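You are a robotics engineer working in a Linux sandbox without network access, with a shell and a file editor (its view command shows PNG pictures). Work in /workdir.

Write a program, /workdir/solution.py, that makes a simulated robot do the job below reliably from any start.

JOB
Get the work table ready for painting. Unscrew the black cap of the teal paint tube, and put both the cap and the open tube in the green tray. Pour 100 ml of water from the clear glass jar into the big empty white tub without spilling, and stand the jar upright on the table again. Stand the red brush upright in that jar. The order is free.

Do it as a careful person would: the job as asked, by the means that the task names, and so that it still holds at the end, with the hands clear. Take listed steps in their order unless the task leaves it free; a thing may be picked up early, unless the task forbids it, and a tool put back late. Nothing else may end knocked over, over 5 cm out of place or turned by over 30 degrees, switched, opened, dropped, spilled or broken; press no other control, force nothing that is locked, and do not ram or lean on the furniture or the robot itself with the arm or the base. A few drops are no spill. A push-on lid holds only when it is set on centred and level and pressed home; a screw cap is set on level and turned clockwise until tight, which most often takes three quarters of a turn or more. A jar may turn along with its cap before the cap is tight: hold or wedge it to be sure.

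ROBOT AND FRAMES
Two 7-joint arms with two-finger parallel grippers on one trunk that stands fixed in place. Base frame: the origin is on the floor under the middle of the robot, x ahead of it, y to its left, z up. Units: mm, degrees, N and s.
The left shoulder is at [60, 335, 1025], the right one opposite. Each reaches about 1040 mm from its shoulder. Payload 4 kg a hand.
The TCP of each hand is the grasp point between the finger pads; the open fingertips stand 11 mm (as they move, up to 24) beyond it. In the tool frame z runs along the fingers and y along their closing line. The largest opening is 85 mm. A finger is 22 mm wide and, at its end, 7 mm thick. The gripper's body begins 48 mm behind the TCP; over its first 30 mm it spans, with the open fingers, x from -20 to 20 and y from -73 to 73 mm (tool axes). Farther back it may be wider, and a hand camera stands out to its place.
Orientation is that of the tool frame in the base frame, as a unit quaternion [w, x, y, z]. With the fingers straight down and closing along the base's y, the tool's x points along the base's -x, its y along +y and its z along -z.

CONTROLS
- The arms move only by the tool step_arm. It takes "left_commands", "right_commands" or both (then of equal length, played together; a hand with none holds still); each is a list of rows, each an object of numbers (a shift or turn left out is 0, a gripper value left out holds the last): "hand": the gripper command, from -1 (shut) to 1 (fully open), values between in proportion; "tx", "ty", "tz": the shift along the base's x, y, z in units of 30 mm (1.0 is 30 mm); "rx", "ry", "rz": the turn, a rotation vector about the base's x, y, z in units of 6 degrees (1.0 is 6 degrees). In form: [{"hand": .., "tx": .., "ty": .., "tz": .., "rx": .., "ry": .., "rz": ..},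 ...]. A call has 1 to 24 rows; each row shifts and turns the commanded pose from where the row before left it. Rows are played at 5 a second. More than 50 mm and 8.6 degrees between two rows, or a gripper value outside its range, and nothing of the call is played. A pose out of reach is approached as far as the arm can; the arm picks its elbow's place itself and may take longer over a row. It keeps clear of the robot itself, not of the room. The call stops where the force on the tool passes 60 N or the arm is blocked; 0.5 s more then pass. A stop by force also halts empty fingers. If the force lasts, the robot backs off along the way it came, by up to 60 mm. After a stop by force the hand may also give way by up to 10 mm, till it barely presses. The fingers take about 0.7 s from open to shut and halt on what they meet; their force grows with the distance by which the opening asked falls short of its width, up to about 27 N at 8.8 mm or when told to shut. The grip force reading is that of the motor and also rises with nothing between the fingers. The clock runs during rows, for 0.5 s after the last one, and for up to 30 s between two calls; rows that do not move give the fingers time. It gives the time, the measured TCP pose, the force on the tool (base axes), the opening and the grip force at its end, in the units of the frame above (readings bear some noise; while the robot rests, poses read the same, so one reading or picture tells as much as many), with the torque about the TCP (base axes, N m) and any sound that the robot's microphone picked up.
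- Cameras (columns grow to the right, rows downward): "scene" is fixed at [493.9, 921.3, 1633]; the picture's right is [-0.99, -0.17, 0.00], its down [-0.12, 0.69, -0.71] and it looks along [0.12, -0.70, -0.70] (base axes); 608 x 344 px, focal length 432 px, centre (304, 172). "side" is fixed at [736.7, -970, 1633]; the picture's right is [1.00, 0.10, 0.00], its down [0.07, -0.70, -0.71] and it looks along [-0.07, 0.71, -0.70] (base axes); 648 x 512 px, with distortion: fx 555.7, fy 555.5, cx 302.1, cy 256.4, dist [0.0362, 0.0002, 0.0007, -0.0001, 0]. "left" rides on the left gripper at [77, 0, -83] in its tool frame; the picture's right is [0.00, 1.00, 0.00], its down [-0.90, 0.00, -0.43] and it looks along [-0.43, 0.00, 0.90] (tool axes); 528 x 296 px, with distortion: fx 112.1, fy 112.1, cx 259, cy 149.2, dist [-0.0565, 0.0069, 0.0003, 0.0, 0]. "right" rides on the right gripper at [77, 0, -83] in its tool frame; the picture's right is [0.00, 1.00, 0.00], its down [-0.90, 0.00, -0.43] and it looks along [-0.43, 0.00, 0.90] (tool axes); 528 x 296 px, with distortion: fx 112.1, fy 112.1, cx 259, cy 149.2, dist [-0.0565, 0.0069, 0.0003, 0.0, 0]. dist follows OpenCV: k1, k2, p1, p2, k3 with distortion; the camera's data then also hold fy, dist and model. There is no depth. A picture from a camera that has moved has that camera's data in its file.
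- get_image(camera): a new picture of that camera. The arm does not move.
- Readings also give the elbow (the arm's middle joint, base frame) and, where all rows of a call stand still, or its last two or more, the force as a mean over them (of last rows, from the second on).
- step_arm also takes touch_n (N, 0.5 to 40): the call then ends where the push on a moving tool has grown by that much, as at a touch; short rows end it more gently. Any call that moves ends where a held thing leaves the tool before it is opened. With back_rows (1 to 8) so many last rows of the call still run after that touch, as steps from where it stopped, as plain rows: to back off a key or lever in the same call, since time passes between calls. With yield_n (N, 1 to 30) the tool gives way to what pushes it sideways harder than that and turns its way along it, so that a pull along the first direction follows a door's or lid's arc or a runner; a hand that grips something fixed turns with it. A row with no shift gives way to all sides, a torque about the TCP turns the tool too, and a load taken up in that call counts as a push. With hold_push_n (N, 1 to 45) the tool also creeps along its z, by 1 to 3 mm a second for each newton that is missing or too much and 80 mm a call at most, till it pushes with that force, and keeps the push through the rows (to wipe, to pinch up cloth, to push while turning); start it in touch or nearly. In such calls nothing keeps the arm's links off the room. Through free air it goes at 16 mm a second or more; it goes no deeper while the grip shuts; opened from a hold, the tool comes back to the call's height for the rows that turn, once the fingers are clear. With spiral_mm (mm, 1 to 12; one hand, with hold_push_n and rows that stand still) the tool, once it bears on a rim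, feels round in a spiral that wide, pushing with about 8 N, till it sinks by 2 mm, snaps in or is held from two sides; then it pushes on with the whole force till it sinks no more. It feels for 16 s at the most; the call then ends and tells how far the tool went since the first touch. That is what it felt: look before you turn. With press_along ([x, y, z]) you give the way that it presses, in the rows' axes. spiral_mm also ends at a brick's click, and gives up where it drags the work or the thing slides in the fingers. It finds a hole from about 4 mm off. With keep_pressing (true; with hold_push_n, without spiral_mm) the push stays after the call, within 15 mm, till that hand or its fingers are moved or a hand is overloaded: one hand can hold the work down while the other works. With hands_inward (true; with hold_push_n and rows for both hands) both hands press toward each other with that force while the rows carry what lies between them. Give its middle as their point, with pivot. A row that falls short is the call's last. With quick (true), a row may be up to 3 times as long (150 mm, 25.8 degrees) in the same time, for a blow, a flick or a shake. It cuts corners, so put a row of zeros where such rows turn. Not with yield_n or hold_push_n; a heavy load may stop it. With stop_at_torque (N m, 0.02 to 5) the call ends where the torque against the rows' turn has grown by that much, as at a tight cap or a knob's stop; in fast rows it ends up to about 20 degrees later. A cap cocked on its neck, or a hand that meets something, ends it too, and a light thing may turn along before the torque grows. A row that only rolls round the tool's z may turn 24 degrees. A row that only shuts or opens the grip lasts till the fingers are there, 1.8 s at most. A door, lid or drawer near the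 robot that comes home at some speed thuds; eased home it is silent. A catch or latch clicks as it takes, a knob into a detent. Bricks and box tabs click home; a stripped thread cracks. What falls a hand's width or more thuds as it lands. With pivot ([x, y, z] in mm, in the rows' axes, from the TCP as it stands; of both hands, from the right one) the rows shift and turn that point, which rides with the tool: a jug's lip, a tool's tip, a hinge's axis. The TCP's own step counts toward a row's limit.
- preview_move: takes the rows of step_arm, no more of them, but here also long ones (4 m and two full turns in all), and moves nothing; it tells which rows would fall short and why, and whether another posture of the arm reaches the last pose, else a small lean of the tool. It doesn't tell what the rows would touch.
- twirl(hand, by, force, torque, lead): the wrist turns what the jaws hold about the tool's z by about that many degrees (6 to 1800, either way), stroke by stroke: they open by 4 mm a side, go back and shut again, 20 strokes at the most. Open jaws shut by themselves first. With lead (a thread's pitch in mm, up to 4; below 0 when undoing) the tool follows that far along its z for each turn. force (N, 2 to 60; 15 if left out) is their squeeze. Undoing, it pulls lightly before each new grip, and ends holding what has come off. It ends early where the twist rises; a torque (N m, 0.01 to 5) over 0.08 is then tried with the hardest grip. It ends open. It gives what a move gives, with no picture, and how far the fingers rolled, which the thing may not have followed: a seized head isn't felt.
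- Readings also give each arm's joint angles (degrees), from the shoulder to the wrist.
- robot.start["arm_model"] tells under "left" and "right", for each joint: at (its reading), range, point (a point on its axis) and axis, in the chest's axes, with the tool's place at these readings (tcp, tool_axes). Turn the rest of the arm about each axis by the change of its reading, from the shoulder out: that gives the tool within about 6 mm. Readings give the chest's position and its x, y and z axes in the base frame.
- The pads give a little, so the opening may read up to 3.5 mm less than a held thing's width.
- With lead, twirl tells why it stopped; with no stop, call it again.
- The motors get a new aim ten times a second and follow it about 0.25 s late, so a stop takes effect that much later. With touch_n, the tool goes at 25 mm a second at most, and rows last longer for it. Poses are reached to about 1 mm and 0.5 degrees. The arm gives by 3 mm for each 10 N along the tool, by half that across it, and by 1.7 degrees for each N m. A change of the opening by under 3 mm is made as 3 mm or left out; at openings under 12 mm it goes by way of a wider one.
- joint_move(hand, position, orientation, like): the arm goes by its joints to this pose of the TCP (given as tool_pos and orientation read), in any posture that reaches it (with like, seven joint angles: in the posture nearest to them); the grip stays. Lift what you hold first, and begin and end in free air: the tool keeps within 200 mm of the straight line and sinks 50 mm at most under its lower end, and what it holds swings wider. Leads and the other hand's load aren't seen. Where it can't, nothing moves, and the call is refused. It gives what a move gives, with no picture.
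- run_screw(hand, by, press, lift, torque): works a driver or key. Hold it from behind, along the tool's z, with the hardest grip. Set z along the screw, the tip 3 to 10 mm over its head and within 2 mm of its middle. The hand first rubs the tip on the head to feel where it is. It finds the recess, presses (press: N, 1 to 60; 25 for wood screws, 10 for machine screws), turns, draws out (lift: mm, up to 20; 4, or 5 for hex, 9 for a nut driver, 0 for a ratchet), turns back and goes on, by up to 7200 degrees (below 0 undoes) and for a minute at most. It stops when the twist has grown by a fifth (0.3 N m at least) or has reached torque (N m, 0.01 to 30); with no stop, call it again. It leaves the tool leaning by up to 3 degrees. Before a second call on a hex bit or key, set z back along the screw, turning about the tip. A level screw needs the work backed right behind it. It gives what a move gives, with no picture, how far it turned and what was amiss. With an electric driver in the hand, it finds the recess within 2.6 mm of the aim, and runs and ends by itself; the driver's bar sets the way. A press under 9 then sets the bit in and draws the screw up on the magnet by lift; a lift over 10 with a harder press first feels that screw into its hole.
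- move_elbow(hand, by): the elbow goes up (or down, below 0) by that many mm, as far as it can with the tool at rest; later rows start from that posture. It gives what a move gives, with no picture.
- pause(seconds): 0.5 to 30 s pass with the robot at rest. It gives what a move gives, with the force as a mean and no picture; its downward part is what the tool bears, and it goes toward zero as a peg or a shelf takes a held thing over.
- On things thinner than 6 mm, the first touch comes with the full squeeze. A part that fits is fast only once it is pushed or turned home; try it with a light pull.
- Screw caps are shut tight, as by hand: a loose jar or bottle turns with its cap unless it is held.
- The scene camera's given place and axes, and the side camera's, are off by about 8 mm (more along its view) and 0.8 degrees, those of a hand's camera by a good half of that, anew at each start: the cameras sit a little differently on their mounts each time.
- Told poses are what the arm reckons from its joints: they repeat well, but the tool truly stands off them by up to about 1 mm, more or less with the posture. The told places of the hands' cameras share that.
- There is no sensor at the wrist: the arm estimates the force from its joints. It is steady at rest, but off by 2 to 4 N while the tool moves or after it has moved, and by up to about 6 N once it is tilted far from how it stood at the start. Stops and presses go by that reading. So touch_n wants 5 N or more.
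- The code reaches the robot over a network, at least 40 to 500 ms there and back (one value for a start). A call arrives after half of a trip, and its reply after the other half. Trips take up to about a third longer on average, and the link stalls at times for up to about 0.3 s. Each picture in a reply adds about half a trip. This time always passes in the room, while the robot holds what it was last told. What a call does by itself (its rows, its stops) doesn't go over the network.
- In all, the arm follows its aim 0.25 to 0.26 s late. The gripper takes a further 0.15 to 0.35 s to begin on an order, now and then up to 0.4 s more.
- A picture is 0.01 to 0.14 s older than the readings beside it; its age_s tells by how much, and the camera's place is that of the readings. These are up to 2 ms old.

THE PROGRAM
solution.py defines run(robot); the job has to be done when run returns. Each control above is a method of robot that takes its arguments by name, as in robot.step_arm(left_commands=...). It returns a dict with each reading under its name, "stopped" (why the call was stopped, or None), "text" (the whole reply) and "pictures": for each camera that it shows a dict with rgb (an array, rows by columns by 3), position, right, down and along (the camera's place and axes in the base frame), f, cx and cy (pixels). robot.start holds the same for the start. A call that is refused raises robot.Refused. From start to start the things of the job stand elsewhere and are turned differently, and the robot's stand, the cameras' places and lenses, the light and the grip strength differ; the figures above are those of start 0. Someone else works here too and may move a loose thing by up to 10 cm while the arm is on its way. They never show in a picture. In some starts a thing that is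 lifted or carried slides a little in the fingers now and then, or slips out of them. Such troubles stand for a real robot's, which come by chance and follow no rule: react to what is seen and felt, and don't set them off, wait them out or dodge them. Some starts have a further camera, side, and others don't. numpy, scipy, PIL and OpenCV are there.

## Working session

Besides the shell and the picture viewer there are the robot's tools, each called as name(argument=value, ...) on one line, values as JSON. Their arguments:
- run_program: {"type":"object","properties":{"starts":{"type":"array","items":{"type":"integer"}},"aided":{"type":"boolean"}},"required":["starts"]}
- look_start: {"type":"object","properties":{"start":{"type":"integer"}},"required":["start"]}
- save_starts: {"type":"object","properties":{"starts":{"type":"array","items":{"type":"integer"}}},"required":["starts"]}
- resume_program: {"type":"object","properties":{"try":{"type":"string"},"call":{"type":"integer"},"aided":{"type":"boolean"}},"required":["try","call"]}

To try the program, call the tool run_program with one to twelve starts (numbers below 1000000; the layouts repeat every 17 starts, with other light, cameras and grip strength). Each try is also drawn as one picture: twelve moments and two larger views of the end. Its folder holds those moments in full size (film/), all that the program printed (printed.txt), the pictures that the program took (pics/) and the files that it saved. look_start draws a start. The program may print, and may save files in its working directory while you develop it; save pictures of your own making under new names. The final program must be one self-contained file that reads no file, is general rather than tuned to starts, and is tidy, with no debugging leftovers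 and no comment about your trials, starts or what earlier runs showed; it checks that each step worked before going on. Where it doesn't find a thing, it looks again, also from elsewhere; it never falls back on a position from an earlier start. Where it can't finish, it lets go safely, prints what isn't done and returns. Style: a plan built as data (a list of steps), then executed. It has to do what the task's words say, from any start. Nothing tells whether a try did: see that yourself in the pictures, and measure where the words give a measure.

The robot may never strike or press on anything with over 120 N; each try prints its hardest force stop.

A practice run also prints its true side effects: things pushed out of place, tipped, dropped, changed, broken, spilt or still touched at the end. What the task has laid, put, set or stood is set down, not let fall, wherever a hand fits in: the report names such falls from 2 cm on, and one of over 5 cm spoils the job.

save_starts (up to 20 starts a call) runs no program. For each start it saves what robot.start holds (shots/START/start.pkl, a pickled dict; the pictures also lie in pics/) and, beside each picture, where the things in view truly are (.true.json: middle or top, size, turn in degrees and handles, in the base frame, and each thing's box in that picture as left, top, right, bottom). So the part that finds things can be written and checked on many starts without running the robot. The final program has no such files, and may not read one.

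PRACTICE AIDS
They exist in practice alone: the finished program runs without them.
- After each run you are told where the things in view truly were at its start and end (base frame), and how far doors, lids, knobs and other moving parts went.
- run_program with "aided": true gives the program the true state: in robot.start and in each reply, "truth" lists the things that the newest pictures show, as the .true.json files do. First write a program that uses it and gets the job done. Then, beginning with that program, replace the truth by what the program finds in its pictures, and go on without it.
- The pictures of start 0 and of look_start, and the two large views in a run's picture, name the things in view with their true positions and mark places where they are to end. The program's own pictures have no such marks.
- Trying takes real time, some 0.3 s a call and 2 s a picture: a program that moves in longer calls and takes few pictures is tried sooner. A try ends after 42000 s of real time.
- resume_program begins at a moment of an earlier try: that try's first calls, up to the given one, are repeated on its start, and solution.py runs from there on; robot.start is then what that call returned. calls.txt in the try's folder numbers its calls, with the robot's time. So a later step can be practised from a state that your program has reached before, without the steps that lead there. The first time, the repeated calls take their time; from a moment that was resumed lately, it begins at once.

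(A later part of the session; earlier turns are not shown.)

```bash
cd /workdir && ls && wc -l src/*.py *.py && cat build.sh
```

```text
__pycache__
base0.py
build.sh
crops.py
dev.py
dry.py
fake.py
kin.py
layouts.pk
mont.py
pics
runs
shots
solution.py
src
src_bak1
start0
t1.py
t2.py
t3.py
t4.py
t5.py
t6.py
t7.py
t8.py
tail.py
v
   119 src/a_geom.py
   183 src/b_view.py
    82 src/c_fit.py
   202 src/d_find.py
   139 src/e_arms.py
    48 src/f_pour.py
   573 src/g_job.py
    67 base0.py
    12 crops.py
    30 dev.py
     9 dry.py
   167 fake.py
    43 kin.py
    15 mont.py
  1414 solution.py
    19 t1.py
    23 t2.py
     6 t3.py
    16 t4.py
    35 t5.py
    24 t6.py
    12 t7.py
     3 t8.py
    60 tail.py
  3301 total
#!/bin/bash
# usage: build.sh [extra files...]
cd /workdir && cat src/*.py "$@" > solution.py && python3 -m py_compile solution.py && wc -l solution.py
```

```bash
cd /workdir && cat src/a_geom.py src/b_view.py src/c_fit.py
```

```text
"""Gets the work table ready for painting: opens the teal tube, pours 100 ml, stands the brush in the jar."""
from collections import namedtuple

import cv2
import numpy as np
from scipy.optimize import brentq, least_squares
from scipy.spatial.transform import Rotation, Slerp

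UP = np.array([0.0, 0.0, 1.0])
HANDS = ("left", "right")

# Sizes and heights in mm.
TABLE = 740.0
TRAY_LENGTH, TRAY_WIDTH, TRAY_FLOOR, TRAY_RIM = 300.0, 250.0, TABLE + 7, TABLE + 35
TUB_RADIUS, TUB_OPENING, TUB_TOP = 88.0, 65.0, TABLE + 158
JAR_RADIUS, JAR_BORE, JAR_HEIGHT, JAR_FLOOR = 39.5, 36.5, 100.0, 7.0
TUBE_TAIL, TUBE_SHOULDER, TUBE_RADIUS = 75.0, 52.0, 19.3
CAP_SEAT, CAP_LENGTH, CAP_RADIUS = 63.0, 24.5, 18.5
BRUSH_LENGTH, POT_RADIUS, POT_TOP = 216.0, 38.5, TABLE + 55

# How the things are held: from the tube's middle, from the brush's upper end, and over the jar's foot.
TUBE_HOLD, BRUSH_HOLD, JAR_HOLD = 40.0, 35.0, 58.0
JAR_TILT = 70.0

# The last part of a way down, which is felt for.
GAP = 12.0

Thing = namedtuple("Thing", "place axis quality water", defaults=(1.0, None))


class Setback(Exception):
    """A check has failed; the step may be tried again."""


class Pose(namedtuple("Pose", "place axes")):
    """Where a hand's TCP is, and its tool axes as columns."""

    def shifted(self, by):
        return Pose(self.place + by, self.axes)

    def raised(self, by):
        return self.shifted(by * UP)

    def backed(self, by):
        return self.shifted(-by * self.axes[:, 2])

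    def above(self, z):
        return self.raised(max(z - self.place[2], 0))

    def own(self, thing):
        """A thing as told in the tool's axes."""
        return thing._replace(place=(thing.place - self.place) @ self.axes, axis=thing.axis @ self.axes)

    def carrying(self, thing):
        """Where a thing is that is told in the tool's axes."""
        return thing._replace(place=self.place + self.axes @ thing.place, axis=self.axes @ thing.axis)


def unit(v):
    v = np.asarray(v, float)
    return v / np.linalg.norm(v, axis=-1, keepdims=True)


def turn(axis, degrees):
    return cv2.Rodrigues(unit(axis) * np.radians(degrees))[0]


def level(heading, rising=0.0):
    """The unit vector that points along a heading, and upwards by rising degrees."""
    a, b = np.broadcast_arrays(np.radians(heading), np.radians(rising))
    return np.stack([np.cos(a) * np.cos(b), np.sin(a) * np.cos(b), np.sin(b)], -1)


def heading_of(v):
    return float(np.degrees(np.arctan2(v[1], v[0])))


def wrap(degrees):
    return (degrees + 180.0) % 360.0 - 180.0


def at(xy, z):
    xy = np.asarray(xy, float)[..., :2]
    return np.concatenate([xy, np.broadcast_to(z, xy.shape[:-1])[..., None]], -1)


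def apart(a, b):
    """The distance as seen from above."""
    return np.linalg.norm(np.asarray(a)[..., :2] - np.asarray(b)[..., :2], axis=-1)


def soft(x, zero, one):
    return np.clip((x - zero) / (one - zero), 0, 1)


def attitude(heading, tilt):
    """Tool axes: fingers swung up from straight down by tilt towards heading, the camera on that side."""
    return turn(UP, heading) @ turn([0, 1, 0], -tilt) @ np.diag([1.0, -1.0, -1.0])


def ring(centre, radius, count=48):
    return centre[..., None, :] + radius * level(np.arange(count) * 360.0 / count)




def angle(a, b):
    return float(np.degrees(np.arccos(np.clip(a @ b, -1, 1))))


def aligning(a, b):
    """The smallest turn that takes one unit vector to another."""
    return turn(np.cross(a, b) + 1e-12, angle(a, b))


def pose_for(held, place, axis, axes):
    """The pose, as near to axes as can be, that brings a held thing to a place and axis."""
    axes = aligning(axes @ held.axis, axis) @ axes
    return Pose(place - axes @ held.place, axes)
# ---------------------------------------------------------------- pictures

class View:
    """A picture of a hand camera, with the camera's model corrected by its mount error."""

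    def __init__(self, hand, picture, mount, opening):
        self.hand, self.opening = hand, opening
        self.rgb = np.asarray(picture["rgb"]).astype(np.float32)
        self.told_place = np.array(picture["position"], float)
        self.told_axes = Rotation.from_matrix(
            np.array([picture["right"], picture["down"], picture["along"]], float).T).as_matrix()
        self.focal = np.array([picture["f"], picture.get("fy", picture["f"])], float)
        self.centre = np.array([picture["cx"], picture["cy"]], float) - 0.5
        self.dist = np.array(picture.get("dist", np.zeros(5)), float)
        self.mount(mount)
        r, g, b = np.moveaxis(np.log(cv2.GaussianBlur(self.rgb, (0, 0), 0.7) + 8), -1, 0)
        self.tones = {"light": g, "dark": -g, "green": g - r, "blue": b - r,
                      "red": np.maximum(r - g - 0.5 * np.maximum(g - b - 0.3, 0), 0),
                      "teal": soft(g - r, 0.2, 1.2) * soft(g - b, 0.3, 0.18),
                      "tray": soft(g - r, 0.3, 0.8) * soft(g - b, 0.15, 0.25) * soft(g - b, 0.75, 0.55)}

    def mount(self, error):
        self.place = self.told_place + self.told_axes @ error[:3]
        self.axes = self.told_axes @ cv2.Rodrigues(np.radians(error[3:]))[0]

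    def _distort(self, p):
        k1, k2, p1, p2, k3 = self.dist
        x, y = p[..., 0], p[..., 1]
        r2 = x * x + y * y
        k = 1 + r2 * (k1 + r2 * (k2 + r2 * k3))
        return np.stack([x * k + 2 * p1 * x * y + p2 * (r2 + 2 * x * x),
                         y * k + p1 * (r2 + 2 * y * y) + 2 * p2 * x * y], -1)

    def project(self, points):
        c = (np.asarray(points, float) - self.place) @ self.axes
        flat = np.clip(c[..., :2] / np.maximum(c[..., 2:], 1e-3), -5, 5)
        return self._distort(flat) * self.focal + self.centre

    def bearings(self, pixels):
        """Unit vectors towards pixels, in the camera's own axes."""
        seen = (np.asarray(pixels, float) - self.centre) / self.focal
        p = seen.copy()
        for _ in range(25):
            p += 0.7 * (seen - self._distort(p))
        return unit(np.concatenate([p, np.ones_like(p[..., :1])], -1))

    def rays(self, pixels):
        return self.bearings(pixels) @ self.axes.T

    def on_plane(self, pixels, z):
        d = self.rays(pixels)
        return self.place + d * ((z - self.place[2]) / np.minimum(d[..., 2], -1e-3))[..., None]

    def shows(self, pixels):
        """Whether pixels lie in the picture and clear of the camera's own gripper."""
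        h, w = self.rgb.shape[:2]
        inside = (pixels[..., 0] > 2) & (pixels[..., 0] < w - 3) & (pixels[..., 1] > 2) & (pixels[..., 1] < h - 3)
        x, y = np.moveaxis((pixels - self.centre) / self.focal, -1, 0)
        pad = 0.0042 * self.opening
        return inside & (y < np.interp(np.abs(x), [pad - 0.04, pad, pad + 0.2, 1.0, 1.9], [0.65, 0.1, 0.1, 0.42, 1.35]))

    def sample(self, pixels, tone=None):
        image = self.tones.get(tone, self.rgb)
        flat = np.asarray(pixels, np.float32).reshape(-1, 2)
        padded = np.zeros((-(-len(flat) // 1024) * 1024, 2), np.float32)
        padded[:len(flat)] = flat
        values = cv2.remap(image, padded.reshape(-1, 1024, 2), None, cv2.INTER_CUBIC, borderMode=cv2.BORDER_REPLICATE)
        return values.reshape(len(padded), -1)[:len(flat)].reshape(pixels.shape[:-1] + image.shape[2:])


class Plan:
    """A grid on the table; pictures are laid on it as seen from above."""

    def __init__(self, low, high, step):
        self.low, self.step = np.array(low, float), step
        self.xy = np.stack(np.meshgrid(np.arange(low[0], high[0], step), np.arange(low[1], high[1], step)), -1)

    def points(self, z):
        return np.concatenate([self.xy, np.full_like(self.xy[..., :1], z)], -1)

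    def place(self, cells):
        return self.low + self.step * np.asarray(cells, float)

    def lay(self, view, z, tone=None, steepest=70.0):
        """The picture on the plane at height z, and the cells that it shows well."""
        points = self.points(z)
        pixels = view.project(points)
        steep = unit(view.place - points)[..., 2] > np.cos(np.radians(steepest))
        return view.sample(pixels, tone), view.shows(pixels) & steep

    def blend(self, views, z, tone):
        """A tone on the plane at height z, as the mean of the views that show it."""
        images, good = map(np.array, zip(*[self.lay(view, z, tone) for view in views]))
        return ((images * good).sum(0) / np.maximum(good.sum(0), 1)).astype(np.float32)

    def mean(self, image, inner, outer):
        """The mean of an image over a ring round each cell."""
        steps = np.arange(-(outer // self.step), outer // self.step + 1) * self.step
        distance = np.hypot(*np.meshgrid(steps, steps))
        kernel = ((distance >= inner) & (distance <= outer)).astype(np.float32)
        return cv2.filter2D(image, -1, kernel / kernel.sum())

    def peaks(self, image, count, spacing):
        """The places of the highest maxima."""
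        image, places = image.copy(), []
        for _ in range(count):
            places.append(self.xy.reshape(-1, 2)[image.argmax()])
            image[apart(self.xy, places[-1]) < spacing] = -np.inf
        return places


def peak(values, k):
    """The place of a maximum between samples."""
    a, b, c = values[k - 1], values[k], values[k + 1]
    return k + 0.5 * (a - c) / min(a - 2 * b + c, -1e-9)


def matches(views):
    """Spots on the table that two views share: (view, view, pixel, pixel)."""
    plan, half, reach = Plan((330, -620), (1150, 620), 2.5), 7, 14
    laid = []
    for view in views:
        image, good = plan.lay(view, TABLE + 15, steepest=58.0)
        image = cv2.GaussianBlur(image, (0, 0), 0.8)
        laid.append((image, cv2.erode(good.astype(np.uint8), np.ones((2 * half + 1,) * 2), borderValue=0)))
    found = []
    for i, (first, good_first) in enumerate(laid):
        grey = np.sqrt(np.maximum(first.mean(2), 1))
        corners = cv2.goodFeaturesToTrack(grey, 160, 0.002, 6, mask=good_first, blockSize=7)
        for x, y in ([] if corners is None else corners[:, 0].astype(int)):
            patch = first[y - half:y + half + 1, x - half:x + half + 1]
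            x0, y0 = max(x - half - reach, 0), max(y - half - reach, 0)
            for j, (second, good_second) in enumerate(laid):
                if j == i or not good_second[y, x]:
                    continue
                score = cv2.matchTemplate(second[y0:y + half + reach + 1, x0:x + half + reach + 1], patch,
                                          cv2.TM_CCOEFF_NORMED)
                v, u = np.unravel_index(score.argmax(), score.shape)
                if score[v, u] < 0.85 or not (0 < u < score.shape[1] - 1 and 0 < v < score.shape[0] - 1):
                    continue
                other = (x0 + half + peak(score[v], u), y0 + half + peak(score[:, u], v))
                found.append((i, j, views[i].project(at(plan.place((x, y)), TABLE + 15)),
                              views[j].project(at(plan.place(other), TABLE + 15))))
    return found


def calibrate(views):
    """Finds how each hand camera really sits on its mount: rays to the same spot have to meet, most on the table."""
    found = matches(views)
    errors, usual = np.zeros(12), np.tile([4, 4, 8, 0.5, 0.5, 0.5], 2)
    if len(found) < 100:
        return dict(zip(HANDS, errors.reshape(2, 6))), 0
    index = np.array([m[:2] for m in found])
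    bearings = np.array([m[2:] for m in found])
    bearings = np.concatenate([bearings, bearings[..., :1]], -1)
    for n, view in enumerate(views):
        bearings[index == n] = view.bearings(bearings[index == n][:, :2])

    def meeting(errors):
        """Per match: by how many pixels the rays miss, the height at which they meet, and its pixels per mm."""
        for view in views:
            view.mount(errors.reshape(2, 6)[HANDS.index(view.hand)])
        places = np.array([v.place for v in views])[index]
        a, b = np.einsum("nkij,nkj->kni", np.array([v.axes for v in views])[index], bearings)
        base, normal = places[:, 1] - places[:, 0], np.cross(a, b)
        spread = np.hypot(np.linalg.norm(np.cross(base, a), axis=1), np.linalg.norm(np.cross(base, b), axis=1))
        sine = np.linalg.norm(normal, axis=1) + 1e-6
        height = places[:, 0, 2] + a[:, 2] * (np.cross(base, b) * normal).sum(1) / sine ** 2
        focal = views[0].focal[0]
        return -focal * (base * normal).sum(1) / spread, height, focal * sine / 450

    def residuals(errors, on_table):
        miss, height, gain = meeting(errors)
        return np.r_[miss, ((height - TABLE) * gain)[on_table], 0.3 * errors / usual]

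    on_table = np.zeros(len(found), bool)
    for scale, band in ((1.5, 0), (0.5, 7), (0.3, 4), (0.25, 3), (0.25, 0)):
        errors = least_squares(residuals, errors, loss="cauchy", f_scale=scale, x_scale=usual, args=(on_table,)).x
        miss, height, gain = meeting(errors)
        on_table = (np.abs(height - TABLE) < band) & (np.abs(miss) < 0.6) & (gain > 0.06)
    return dict(zip(HANDS, errors.reshape(2, 6))), int((np.abs(miss) < 0.5).sum())




# ---------------------------------------------------------------- fitting outlines

def climb(score, start, reach, rounds=8):
    """The best numbers near start, for a score that rates many guesses at once; and their score."""
    best, reach = np.array(start, float), np.array(reach, float)
    counts = np.where(reach == 0, 1, 5 if np.count_nonzero(reach) < 4 else 3)
    grid = np.stack(np.meshgrid(*[np.linspace(-1, 1, n) for n in counts]), -1).reshape(-1, len(best))
    for _ in range(rounds):
        guesses = best + grid * reach
        scores = score(guesses)
        best, reach = guesses[scores.argmax()], reach * (0.55 if counts.max() == 5 else 0.7)
    return best, float(scores.max())


def best_of(fits):
    return max(fits, key=lambda fit: fit[1], default=(None, 0.0))


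def evidence(views, measure):
    """The mean of measure(view) -> (values, pixels) over all the points that the views show."""
    total = count = 0.0
    for view in views:
        values, pixels = measure(view)
        shown = view.shows(pixels)
        total, count = total + (values * shown).sum(-1), count + shown.sum(-1)
    return total / np.maximum(count, 0.8 * shown.shape[-1])


def outline(views, tone, step, curves):
    """From -1 to 1: how clearly a tone is higher by step inside the closed curves(view) than outside."""
    def measure(view):
        pixels = view.project(curves(view))
        along = np.roll(pixels, -1, -2) - np.roll(pixels, 1, -2)
        out = 1.3 * unit(along[..., ::-1] * [1, -1] + 1e-9)
        out *= np.sign((out * (pixels - pixels.mean(-2, keepdims=True))).sum((-1, -2), keepdims=True))
        return np.tanh((view.sample(pixels - out, tone) - view.sample(pixels + out, tone)) / step), pixels
    return evidence(views, measure)


def filling(views, tone, points):
    """The mean of a tone at points."""
    def measure(view):
        pixels = view.project(points)
        return view.sample(pixels, tone), pixels
    return evidence(views, measure)


def redder(view, points, axis):
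    """How much redder than their surroundings the points of a thin rod are."""
    across = unit(np.cross(axis[..., None, :], view.place - points))
    red = [view.sample(view.project(points + offset * across), "red") for offset in (-12, -2, 2, 12)]
    around = np.maximum(red[0], red[3])
    return (np.tanh((red[1] - around) / 0.6) + np.tanh((red[2] - around) / 0.6)) / 2, view.project(points)


def line(start, end, count):
    return start[..., None, :] + (end - start)[..., None, :] * np.linspace(0, 1, count)[:, None]


def arc(view, centre, axis, radius, far=False):
    """The part of a ring round an axis that faces a camera, or else the rest of it."""
    side = unit(np.cross(axis, view.place - centre) + 1e-9)
    near = np.cross(side, axis)
    edge = np.arccos(np.minimum(radius / np.maximum(((view.place - centre) * near).sum(-1), 1e-3), 0.95))
    angles = (np.where(far, np.pi - edge, edge)[..., None] * np.linspace(-1, 1, 11))[..., None]
    near = near * np.where(far, -1.0, 1.0)[..., None]
    return centre[..., None, :] + radius * (np.cos(angles) * near[..., None, :] + np.sin(angles) * side[..., None, :])


def joined(a, b, count):
    """The closed curve that two curves make with straight lines between their ends."""
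    return np.concatenate([a, line(a[..., -1, :], b[..., -1, :], count)[..., 1:-1, :],
                           b[..., ::-1, :], line(b[..., 0, :], a[..., 0, :], count)[..., 1:-1, :]], -2)


def cylinder(view, base, axis, length, radius, free_base=True):
    """The outline of a cylinder; a base that is not free adjoins something as thick."""
    ahead = ((view.place - base) * axis).sum(-1)
    return joined(arc(view, base, axis, radius, (ahead < 0) & free_base),
                  arc(view, base + np.asarray(length)[..., None] * axis, axis, radius, ahead > length), 10)
```

```bash
cd /workdir && cat src/d_find.py src/e_arms.py src/f_pour.py
```

```text
# ---------------------------------------------------------------- finding the things

def area(known, reach, step):
    """The plan to search: round where a thing was last seen, or else all of the table that the hands reach."""
    if known is None:
        return Plan((330, -660), (1100, 600), step)
    return Plan(known.place[:2] - reach, known.place[:2] + reach, step)


def tray_rim(centre, heading, inset=0.0):
    along, across = (TRAY_LENGTH / 2 - inset) * level(heading), (TRAY_WIDTH / 2 - inset) * level(heading + 90)
    sides = (along, across), (-across, along), (-along, -across), (across, -along)
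    return np.concatenate([line(centre + a + 0.88 * b, centre + a - 0.88 * b, 12) for a, b in sides], -2)


def find_tray(views, known=None):
    def score(g):
        rim = tray_rim(at(g, TRAY_RIM), g[:, 2])
        return (outline(views, "tray", 0.5, lambda view: rim)
                + 0.5 * filling(views, "tray", tray_rim(at(g, TRAY_RIM), g[:, 2], 12)))

    plan = area(known, 330, 6)
    spots = plan.peaks(plan.mean(plan.blend(views, TRAY_RIM, "tray"), 0, 150), 1, 0) + ([known.place[:2]] if known else [])
    headings = heading_of(known.axis) + np.array([-15, 0, 15]) if known else range(0, 180, 30)
    g, quality = best_of(climb(score, [*spot, heading], [24, 24, 12]) for spot in spots for heading in headings)
    return Thing(at(g, TABLE), level(g[2]), quality) if quality > 0.4 else None


def find_tub(views, known=None):
    def score(g):
        top = at(g, TUB_TOP)
        return (outline(views, "light", 0.4, lambda view: ring(top, TUB_RADIUS))
                - outline(views, "light", 0.2, lambda view: ring(top, TUB_OPENING))) / 2

    plan = area(known, 260, 6)
    light = plan.blend(views, TUB_TOP, "light")
    light[light == 0] = np.median(light[light > 0]) if light.any() else 0
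    rim = plan.mean(light, TUB_OPENING + 4, TUB_RADIUS - 4)
    spots = plan.peaks(2 * rim - plan.mean(light, TUB_RADIUS + 4, TUB_RADIUS + 20) - plan.mean(light, 45, TUB_OPENING - 3), 4, 60)
    g, quality = best_of(climb(score, spot, [12, 12]) for spot in spots)
    return Thing(at(g, TABLE), UP, quality) if quality > 0.3 else None


def tube_score(views, centre, axis, flat, capped):
    """How well a tube fits; its crimped tail lies along flat."""
    def body(view):
        shoulder = arc(view, centre + TUBE_SHOULDER * axis, axis, TUBE_RADIUS)
        half = 27 * flat * np.sign(((shoulder[..., -1, :] - shoulder[..., 0, :]) * flat).sum(-1, keepdims=True))
        return joined(line(centre - TUBE_TAIL * axis - half, centre - TUBE_TAIL * axis + half, 9), shoulder, 14)

    def cap(view):
        return cylinder(view, centre + CAP_SEAT * axis, axis, CAP_LENGTH, CAP_RADIUS, False)

    teal = outline(views, "teal", 0.6, body)
    return (teal + 0.6 * outline(views, "dark", 1.0, cap)) / 1.6 if capped else teal


def find_tube(views, known=None, floor=TABLE, capped=True):
    """The teal tube lying on the table or in the tray."""
    def score(g):
        return tube_score(views, at(g, floor + 14), level(g[:, 2], 5), level(g[:, 2] + 90), capped)

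    plan, fits = area(known, 220, 4), []
    teal = plan.blend(views, floor + 20, "teal")
    for spot in plan.peaks(plan.mean(teal, 0, 45), 2, 110):
        weights = teal * (teal > 0.35) * (apart(plan.xy, spot) < 110)
        if weights.sum() > 40:
            middle = np.average(plan.xy.reshape(-1, 2), 0, weights.ravel())
            way = np.linalg.eigh(np.cov(plan.xy.reshape(-1, 2).T, aweights=weights.ravel()))[1][:, 1]
            fits += [climb(score, [*(middle + 14 * w), heading_of(w)], [10, 10, 8]) for w in (way, -way)]
    g, quality = best_of(fits)
    return Thing(at(g, floor + 14), level(g[2], 5), quality) if quality > 0.3 else None


def find_jar(views, known=None, water=62.0, reach=180):
    """The jar by its bluish water and greenish glass; water is about the height of the water over the table."""
    def score(g):
        foot, surface = at(g, TABLE), at(g, TABLE + g[:, 2])
        coloured = soft(np.abs(filling(views, "green", ring(surface, 22, 12)) - 0.03), 0.12, 0.3)
        return (outline(views, "blue", 0.12, lambda view: ring(surface, JAR_BORE))
                + 0.5 * outline(views, "green", 0.08, lambda view: cylinder(view, foot, UP, JAR_HEIGHT, JAR_RADIUS))
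                + 0.5 * outline(views, "dark", 0.25, lambda view: cylinder(view, foot, UP, g[:, 2], JAR_RADIUS))
                - coloured) / 2

    plan = area(known, reach, 4)
    blue, green = (np.clip(plan.blend(views, TABLE + water, tone), -0.25, 0.25) for tone in ("blue", "green"))
    blue -= np.abs(green) > 0.2
    spots = plan.peaks(plan.mean(blue, 0, 32) - plan.mean(np.maximum(blue, -0.25), 42, 60), 4 if known else 8, 40)
    g, quality = best_of(climb(score, [*spot, water], [10, 10, 8], 3) for spot in spots)
    g, quality = climb(score, g, [3, 3, 4], 5)
    return Thing(at(g, TABLE), UP, quality, g[2]) if quality > 0.1 else None


def find_brush(views, known=None):
    """The red brush standing in something: its place is that of its upper end."""
    def rod(g):
        return at(g, 900), unit(at(g[:, 2:], 1))

    def score(g):
        middle, axis = rod(g)
        return evidence(views, lambda view: redder(view, line(middle - 45 * axis, middle + 45 * axis, 16), axis))

    plan = area(known, 170, 5)
    rods = line(plan.points(885), plan.points(915), 3)
    spots = plan.peaks(evidence(views, lambda view: redder(view, rods, UP)), 6, 30)
    g, quality = best_of(climb(score, [*spot, 0, 0], [8, 8, 0.15, 0.15], 5) for spot in spots)
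    g, quality = climb(score, g, [2, 2, 0.05, 0.05])
    middle, axis = (x[0] for x in rod(g[None]))
    return Thing(brush_end(views, middle, axis, quality), axis, quality) if quality > 0.25 else None


def find_cap(views, known=None, floor=TABLE):
    """The loose black cap, standing or lying on its side."""
    def standing(g):
        return outline(views, "dark", 1.0, lambda view: cylinder(view, at(g, floor), UP, CAP_LENGTH, CAP_RADIUS))

    def lying(g):
        axis = level(g[:, 2])
        base = at(g, floor + CAP_RADIUS) - CAP_LENGTH / 2 * axis
        return outline(views, "dark", 1.0, lambda view: cylinder(view, base, axis, CAP_LENGTH, CAP_RADIUS))

    plan, fits = area(known, 200, 4), []
    dark = plan.blend(views, floor + 15, "dark")
    dark[dark == 0] = dark.min()
    for spot in plan.peaks(plan.mean(dark, 0, 14) - plan.mean(dark, 28, 40), 5, 40):
        g, quality = climb(standing, spot, [8, 8], 5)
        fits.append((Thing(at(g, floor + CAP_LENGTH / 2), UP, quality), quality))
        g, quality = best_of(climb(lying, [*g, heading], [5, 5, 30], 5) for heading in (0, 90))
        fits.append((Thing(at(g, floor + CAP_RADIUS), level(g[2]), quality), quality))
    cap, quality = best_of(fits)
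    return cap if quality > 0.4 else None


def find_pots(views):
    """The middles of the lids of the paint pots."""
    plan = Plan((450, -350), (950, 400), 5)
    light = plan.blend(views, POT_TOP, "light")
    spots = plan.peaks(plan.mean(light, 20, 34) - plan.mean(light, 43, 55), 12, 50)
    fits = [climb(lambda g: outline(views, "light", 0.4, lambda view: ring(at(g, POT_TOP), POT_RADIUS)), spot, [8, 8], 4)
            for spot in spots]
    return [g for g, quality in fits if quality > 0.3]


def find_held_tube(views, expected, flat, capped):
    """The tube between the fingers, where it may have slid or swung; flat is their closing line."""
    normal = np.cross(expected.axis, flat)

    def tube(g):
        axis = unit(expected.axis + g[:, 3:4] * normal + g[:, 4:5] * flat)
        return expected.place + g[:, :3] @ [expected.axis, normal, flat] + TUBE_HOLD * (expected.axis - axis), axis

    def score(g):
        return tube_score(views, *tube(g), flat, capped)

    g, quality = best_of(climb(score, [along, 0, 0, swing, 0], [3, 3, 1, 0.06, 0], 3)
                         for along in (-18, -9, 0, 9, 18) for swing in (-0.3, -0.15, 0, 0.15, 0.3))
    g, quality = climb(score, g, [1.5, 1.5, 1, 0.03, 0.02])
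    return Thing(*(x[0] for x in tube(g[None])), quality) if quality > 0.25 else None


def find_held_brush(views, expected, pose):
    """The brush hanging from the fingers, between whose pads it may have swung."""
    closing = pose.axes[:, 1]
    across = np.cross(closing, expected.axis)

    def rod(g):
        return pose.place + g[:, :2] @ [across, closing], unit(expected.axis + g[:, 2:] * across)

    def score(g):
        held, axis = rod(g)
        return evidence(views, lambda view: redder(view, line(held - 30 * axis, held - 110 * axis, 24), axis))

    g, quality = best_of(climb(score, [0, 0, swing], [4, 0, 0.05], 4) for swing in np.arange(-4, 5) / 10)
    held, axis = (x[0] for x in rod(g[None]))
    return Thing(held + BRUSH_HOLD * axis, axis, quality) if quality > 0.25 else None


def brush_in_jar(views, jar):
    """The brush, if it stands out of the jar's mouth."""
    def rod(g):
        return at(jar.place[:2] + g[:, :2], TABLE + JAR_HEIGHT), unit(at(g[:, 2:], 1))

    def score(g):
        mouth, axis = rod(g)
        return evidence(views, lambda view: redder(view, line(mouth, mouth + 95 * axis, 20), axis))

    g, quality = best_of(climb(score, [*(28 * way), *(lean * way)], [6, 6, 0.1, 0.1], 5)
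                         for way in level(np.arange(0, 360, 30))[:, :2] for lean in (0.2, 0.5))
    mouth, axis = (x[0] for x in rod(g[None]))
    return Thing(mouth + 120 * axis, axis, quality) if quality > 0.3 else None


def brush_end(views, start, axis, quality):
    """Where the red handle ends, going from start along axis."""
    points = line(start, start + 120 * axis, 121)
    profile = evidence(views, lambda view: redder(view, points[:, None], axis))
    return points[np.cumsum(profile - 0.4 * quality).argmax()]


FINDERS = {"tray": find_tray, "tub": find_tub, "tube": find_tube, "cap": find_cap, "jar": find_jar, "brush": find_brush}


# ---------------------------------------------------------------- moving

def eased(paths, speed, spin, ease):
    """Row by row, the poses along each hand's path; the hands keep time and start and stop gently."""
    tracks = {}
    for hand, path in paths.items():
        places = np.array([pose.place for pose in path])
        turns = Rotation.from_matrix([pose.axes for pose in path])
        efforts = np.maximum(np.linalg.norm(np.diff(places, axis=0), axis=1) / speed,
                             np.degrees((turns[1:] * turns[:-1].inv()).magnitude()) / spin)
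        tracks[hand] = np.r_[0, np.cumsum(efforts + 1e-3)], places, turns
    count = int(np.ceil(max(times[-1] for times, _, _ in tracks.values())))
    shares = np.clip(np.arange(1 - ease, count + ease) / count, 0, 1)

    def smooth(values):
        return np.convolve(values, np.ones(ease) / ease, "valid")

    poses = {}
    for hand, (times, places, turns) in tracks.items():
        track = np.stack([smooth(np.interp(shares * times[-1], times, column)) for column in places.T], -1)
        axes = Slerp(times, turns)(np.clip(smooth(shares), 0, 1) * times[-1]).as_matrix()
        poses[hand] = [Pose(*pair) for pair in zip(track, axes)]
    return poses


def row(start, end):
    spin = np.degrees(Rotation.from_matrix(end.axes @ start.axes.T).as_rotvec())
    return dict(zip(("tx", "ty", "tz", "rx", "ry", "rz"), map(float, np.r_[(end.place - start.place) / 30, spin / 6])))


class Arms:
    """The robot's controls, with its latest readings."""

    def __init__(self, robot):
        self.robot, self.readings = robot, dict(robot.start)
        self.mounts = {hand: np.zeros(6) for hand in HANDS}

    def call(self, control, **arguments):
        try:
            reply = getattr(self.robot, control)(**arguments)
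        except self.robot.Refused as refusal:
            raise Setback(f"{control} was refused: {refusal}") from None
        self.readings.update(reply)
        return reply

    def pose(self, hand):
        axes = Rotation.from_quat(np.roll(self.readings[hand + "_orientation"], -1)).as_matrix()
        return Pose(np.array(self.readings[hand + "_tool_pos"], float), axes)

    def opening(self, hand):
        return self.readings[hand + "_gripper_width"]

    def posture(self, hand):
        return [float(a) for a in self.readings[hand + "_joint angles"]]

    def look(self, hand):
        picture = self.call("get_image", camera=hand)["pictures"][hand]
        return View(hand, picture, self.mounts[hand], self.opening(hand))

    def grip(self, hand, opening):
        self.call("step_arm", **{hand + "_commands": [{"hand": opening / 42.5 - 1}]})

    def play(self, poses, openings=None, **options):
        """Goes through poses, one a row; tells why it was stopped, if it was."""
        rows = {hand: [row(*pair) for pair in zip(track, track[1:])] for hand, track in poses.items()}
        for hand, opening in (openings or {}).items():
            rows[hand][0]["hand"] = opening / 42.5 - 1
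        for first in range(0, max(map(len, rows.values())), 24):
            commands = {hand + "_commands": part[first:first + 24] for hand, part in rows.items()}
            stopped = self.call("step_arm", **commands, **options)["stopped"]
            if stopped:
                return stopped
        return None

    def move(self, speed=48.0, spin=8.0, ease=2, openings=None, **paths):
        """Moves one hand or both through free air."""
        stopped = self.play(eased({hand: [self.pose(hand), *path] for hand, path in paths.items()}, speed, spin, ease),
                            openings)
        for hand, path in paths.items():
            if np.linalg.norm(self.pose(hand).place - path[-1].place) > 8:
                raise Setback(f"the {hand} hand fell short ({stopped})")

    def feel(self, hand, goal, force, speed=5.0):
        """Moves slowly till the hand gets there or touches something; tells how far off it ended."""
        self.play(eased({hand: [self.pose(hand), goal]}, speed, 2.0, 1), touch_n=force)
        return float(np.linalg.norm(self.pose(hand).place - goal.place))

    def swing(self, hand, goal, posture):
        """Goes to a pose by the joints, to end in a posture that leaves room for what follows."""
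        orientation = np.roll(Rotation.from_matrix(goal.axes).as_quat(), 1)
        self.call("joint_move", hand=hand, position=goal.place.tolist(), orientation=orientation.tolist(), like=posture)
        if np.linalg.norm(self.pose(hand).place - goal.place) > 10:
            raise Setback(f"the {hand} arm did not get to its posture")


# ---------------------------------------------------------------- room and reach

SHOULDERS = {"left": np.array([60.0, 335.0, 1025.0]), "right": np.array([60.0, -335.0, 1025.0])}


def reaches(hand, pose):
    return np.linalg.norm(pose.backed(310).place - SHOULDERS[hand]) < 718


def hovering(pose):
    """Where a hand stops to look before it sets something down."""
    return pose.raised(120).backed(20)


def hand_points(pose, opening):
    """Points on the outside of the gripper."""
    half = opening / 2
    tip = np.sqrt(57 ** 2 - (half - 5) ** 2) - 32
    sections = (11, half + 8, tip), (11, half + 10, -10), (14, half + 22, -30), (20, half + 31, -48), (20, half + 31, -78)
    fingers = [(a * x, b * y, z) for x, y, z in sections for a in (-1, 1) for b in (-1, -0.5, 0.5, 1) if z < -40 or abs(b) == 1]
    body = [ring(z * UP, 43, 12) for z in (-85, -120, -160, -200, -250)]
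    return pose.place + np.concatenate([fingers, *body]) @ pose.axes.T


def clearance(points, obstacles):
    """The least distance from points to upright cylinders (x, y, radius, top)."""
    aside = apart(points[:, None], obstacles) - obstacles[:, 2]
    return np.maximum(aside, points[:, 2:] - obstacles[:, 3]).min(initial=np.inf)


def inside(tray, points):
    """How far points lie inside the tray's rim."""
    offset = points - tray.place
    return np.minimum(TRAY_LENGTH / 2 - np.abs(offset @ tray.axis), TRAY_WIDTH / 2 - np.abs(offset @ np.cross(UP, tray.axis)))


def choose(options, what):
    """The best of (merit, option)."""
    options = list(options)
    if not options:
        raise Setback(f"no way to {what} is in reach")
    return max(options, key=lambda option: option[0])[1]


# ---------------------------------------------------------------- pouring

WANTED, SHORTFALL = 100.0, 13.0
ML_PER_MM = np.pi * JAR_BORE ** 2 / 1000
POUR = dict(side=1, ahead=0.0, beyond=15.0, rise=7, hold=7, flow=0.6, held_back=0.5)


def tilts(first, last):
    """The jar's tilt row by row: from just short of spilling on to last, a rest, and briskly back."""
    steps = np.r_[first, np.linspace(first, last, POUR["rise"] + 1), np.full(POUR["hold"], last),
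                  last - 8.0 * np.arange(1, 7), last - 48.0]
    return np.convolve(np.maximum(steps, 0), [0.5, 0.5], "valid")


def outflow(water, track):
    """The millilitres that run over the lip, as over a weir, while the jar follows a track of tilts."""
    depth = JAR_HEIGHT - JAR_FLOOR
    x = (np.arange(40) + 0.5) / 20 * JAR_BORE
    strips = 2 * np.sqrt(x * (2 * JAR_BORE - x)) * JAR_BORE / 20 / 1000
    heads = np.linspace(0, 30, 16)
    left = start = (water - JAR_FLOOR) * ML_PER_MM
    for tilt in np.radians(np.interp(np.arange(0, len(track) - 1, 0.25), np.arange(len(track)), track)) + 1e-3:
        holds = np.clip(depth + heads[:, None] / np.cos(tilt) - x * np.tan(tilt), 0, depth) @ strips
        head = max(np.interp(left, holds + 1e-6 * heads, heads) - POUR["held_back"], 0)
        left -= 0.05 * POUR["flow"] * np.pi / 2 * np.sqrt(9810 * JAR_BORE / np.sin(tilt)) * head ** 2 / 1000
    return start - left


def pouring_tilts(water, millilitres):
    """The track of tilts that pours so much from a jar whose water stands so high."""
    first = np.degrees(np.arctan((JAR_HEIGHT - water) / JAR_BORE)) - 10
    try:
        return tilts(first, brentq(lambda last: outflow(water, tilts(first, last)) - millilitres, first, 88, xtol=0.05))
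    except ValueError:
        raise Setback("the jar holds too little water") from None


def pouring_pose(held, tub, tilt):
    """The right hand's pose with the jar tilted so far and its lip low over the tub's mouth."""
    heading = heading_of(tub.place - SHOULDERS["right"])
    way = level(heading + 90 * POUR["side"])
    upright = pose_for(held, np.zeros(3), UP, attitude(heading + POUR["side"] * POUR["ahead"], JAR_TILT))
    tipped = turn(np.cross(UP, way), tilt)
    lip = at(tub.place + POUR["beyond"] * way, TUB_TOP + JAR_HEIGHT * np.cos(np.radians(tilt)) + 16)
    pose = Pose(lip + tipped @ (upright.place - JAR_HEIGHT * UP - JAR_RADIUS * way), tipped @ upright.axes)
    return pose.raised(max(TUB_TOP + 12 - hand_points(pose, 2 * JAR_RADIUS)[:, 2].min(), 0))
```

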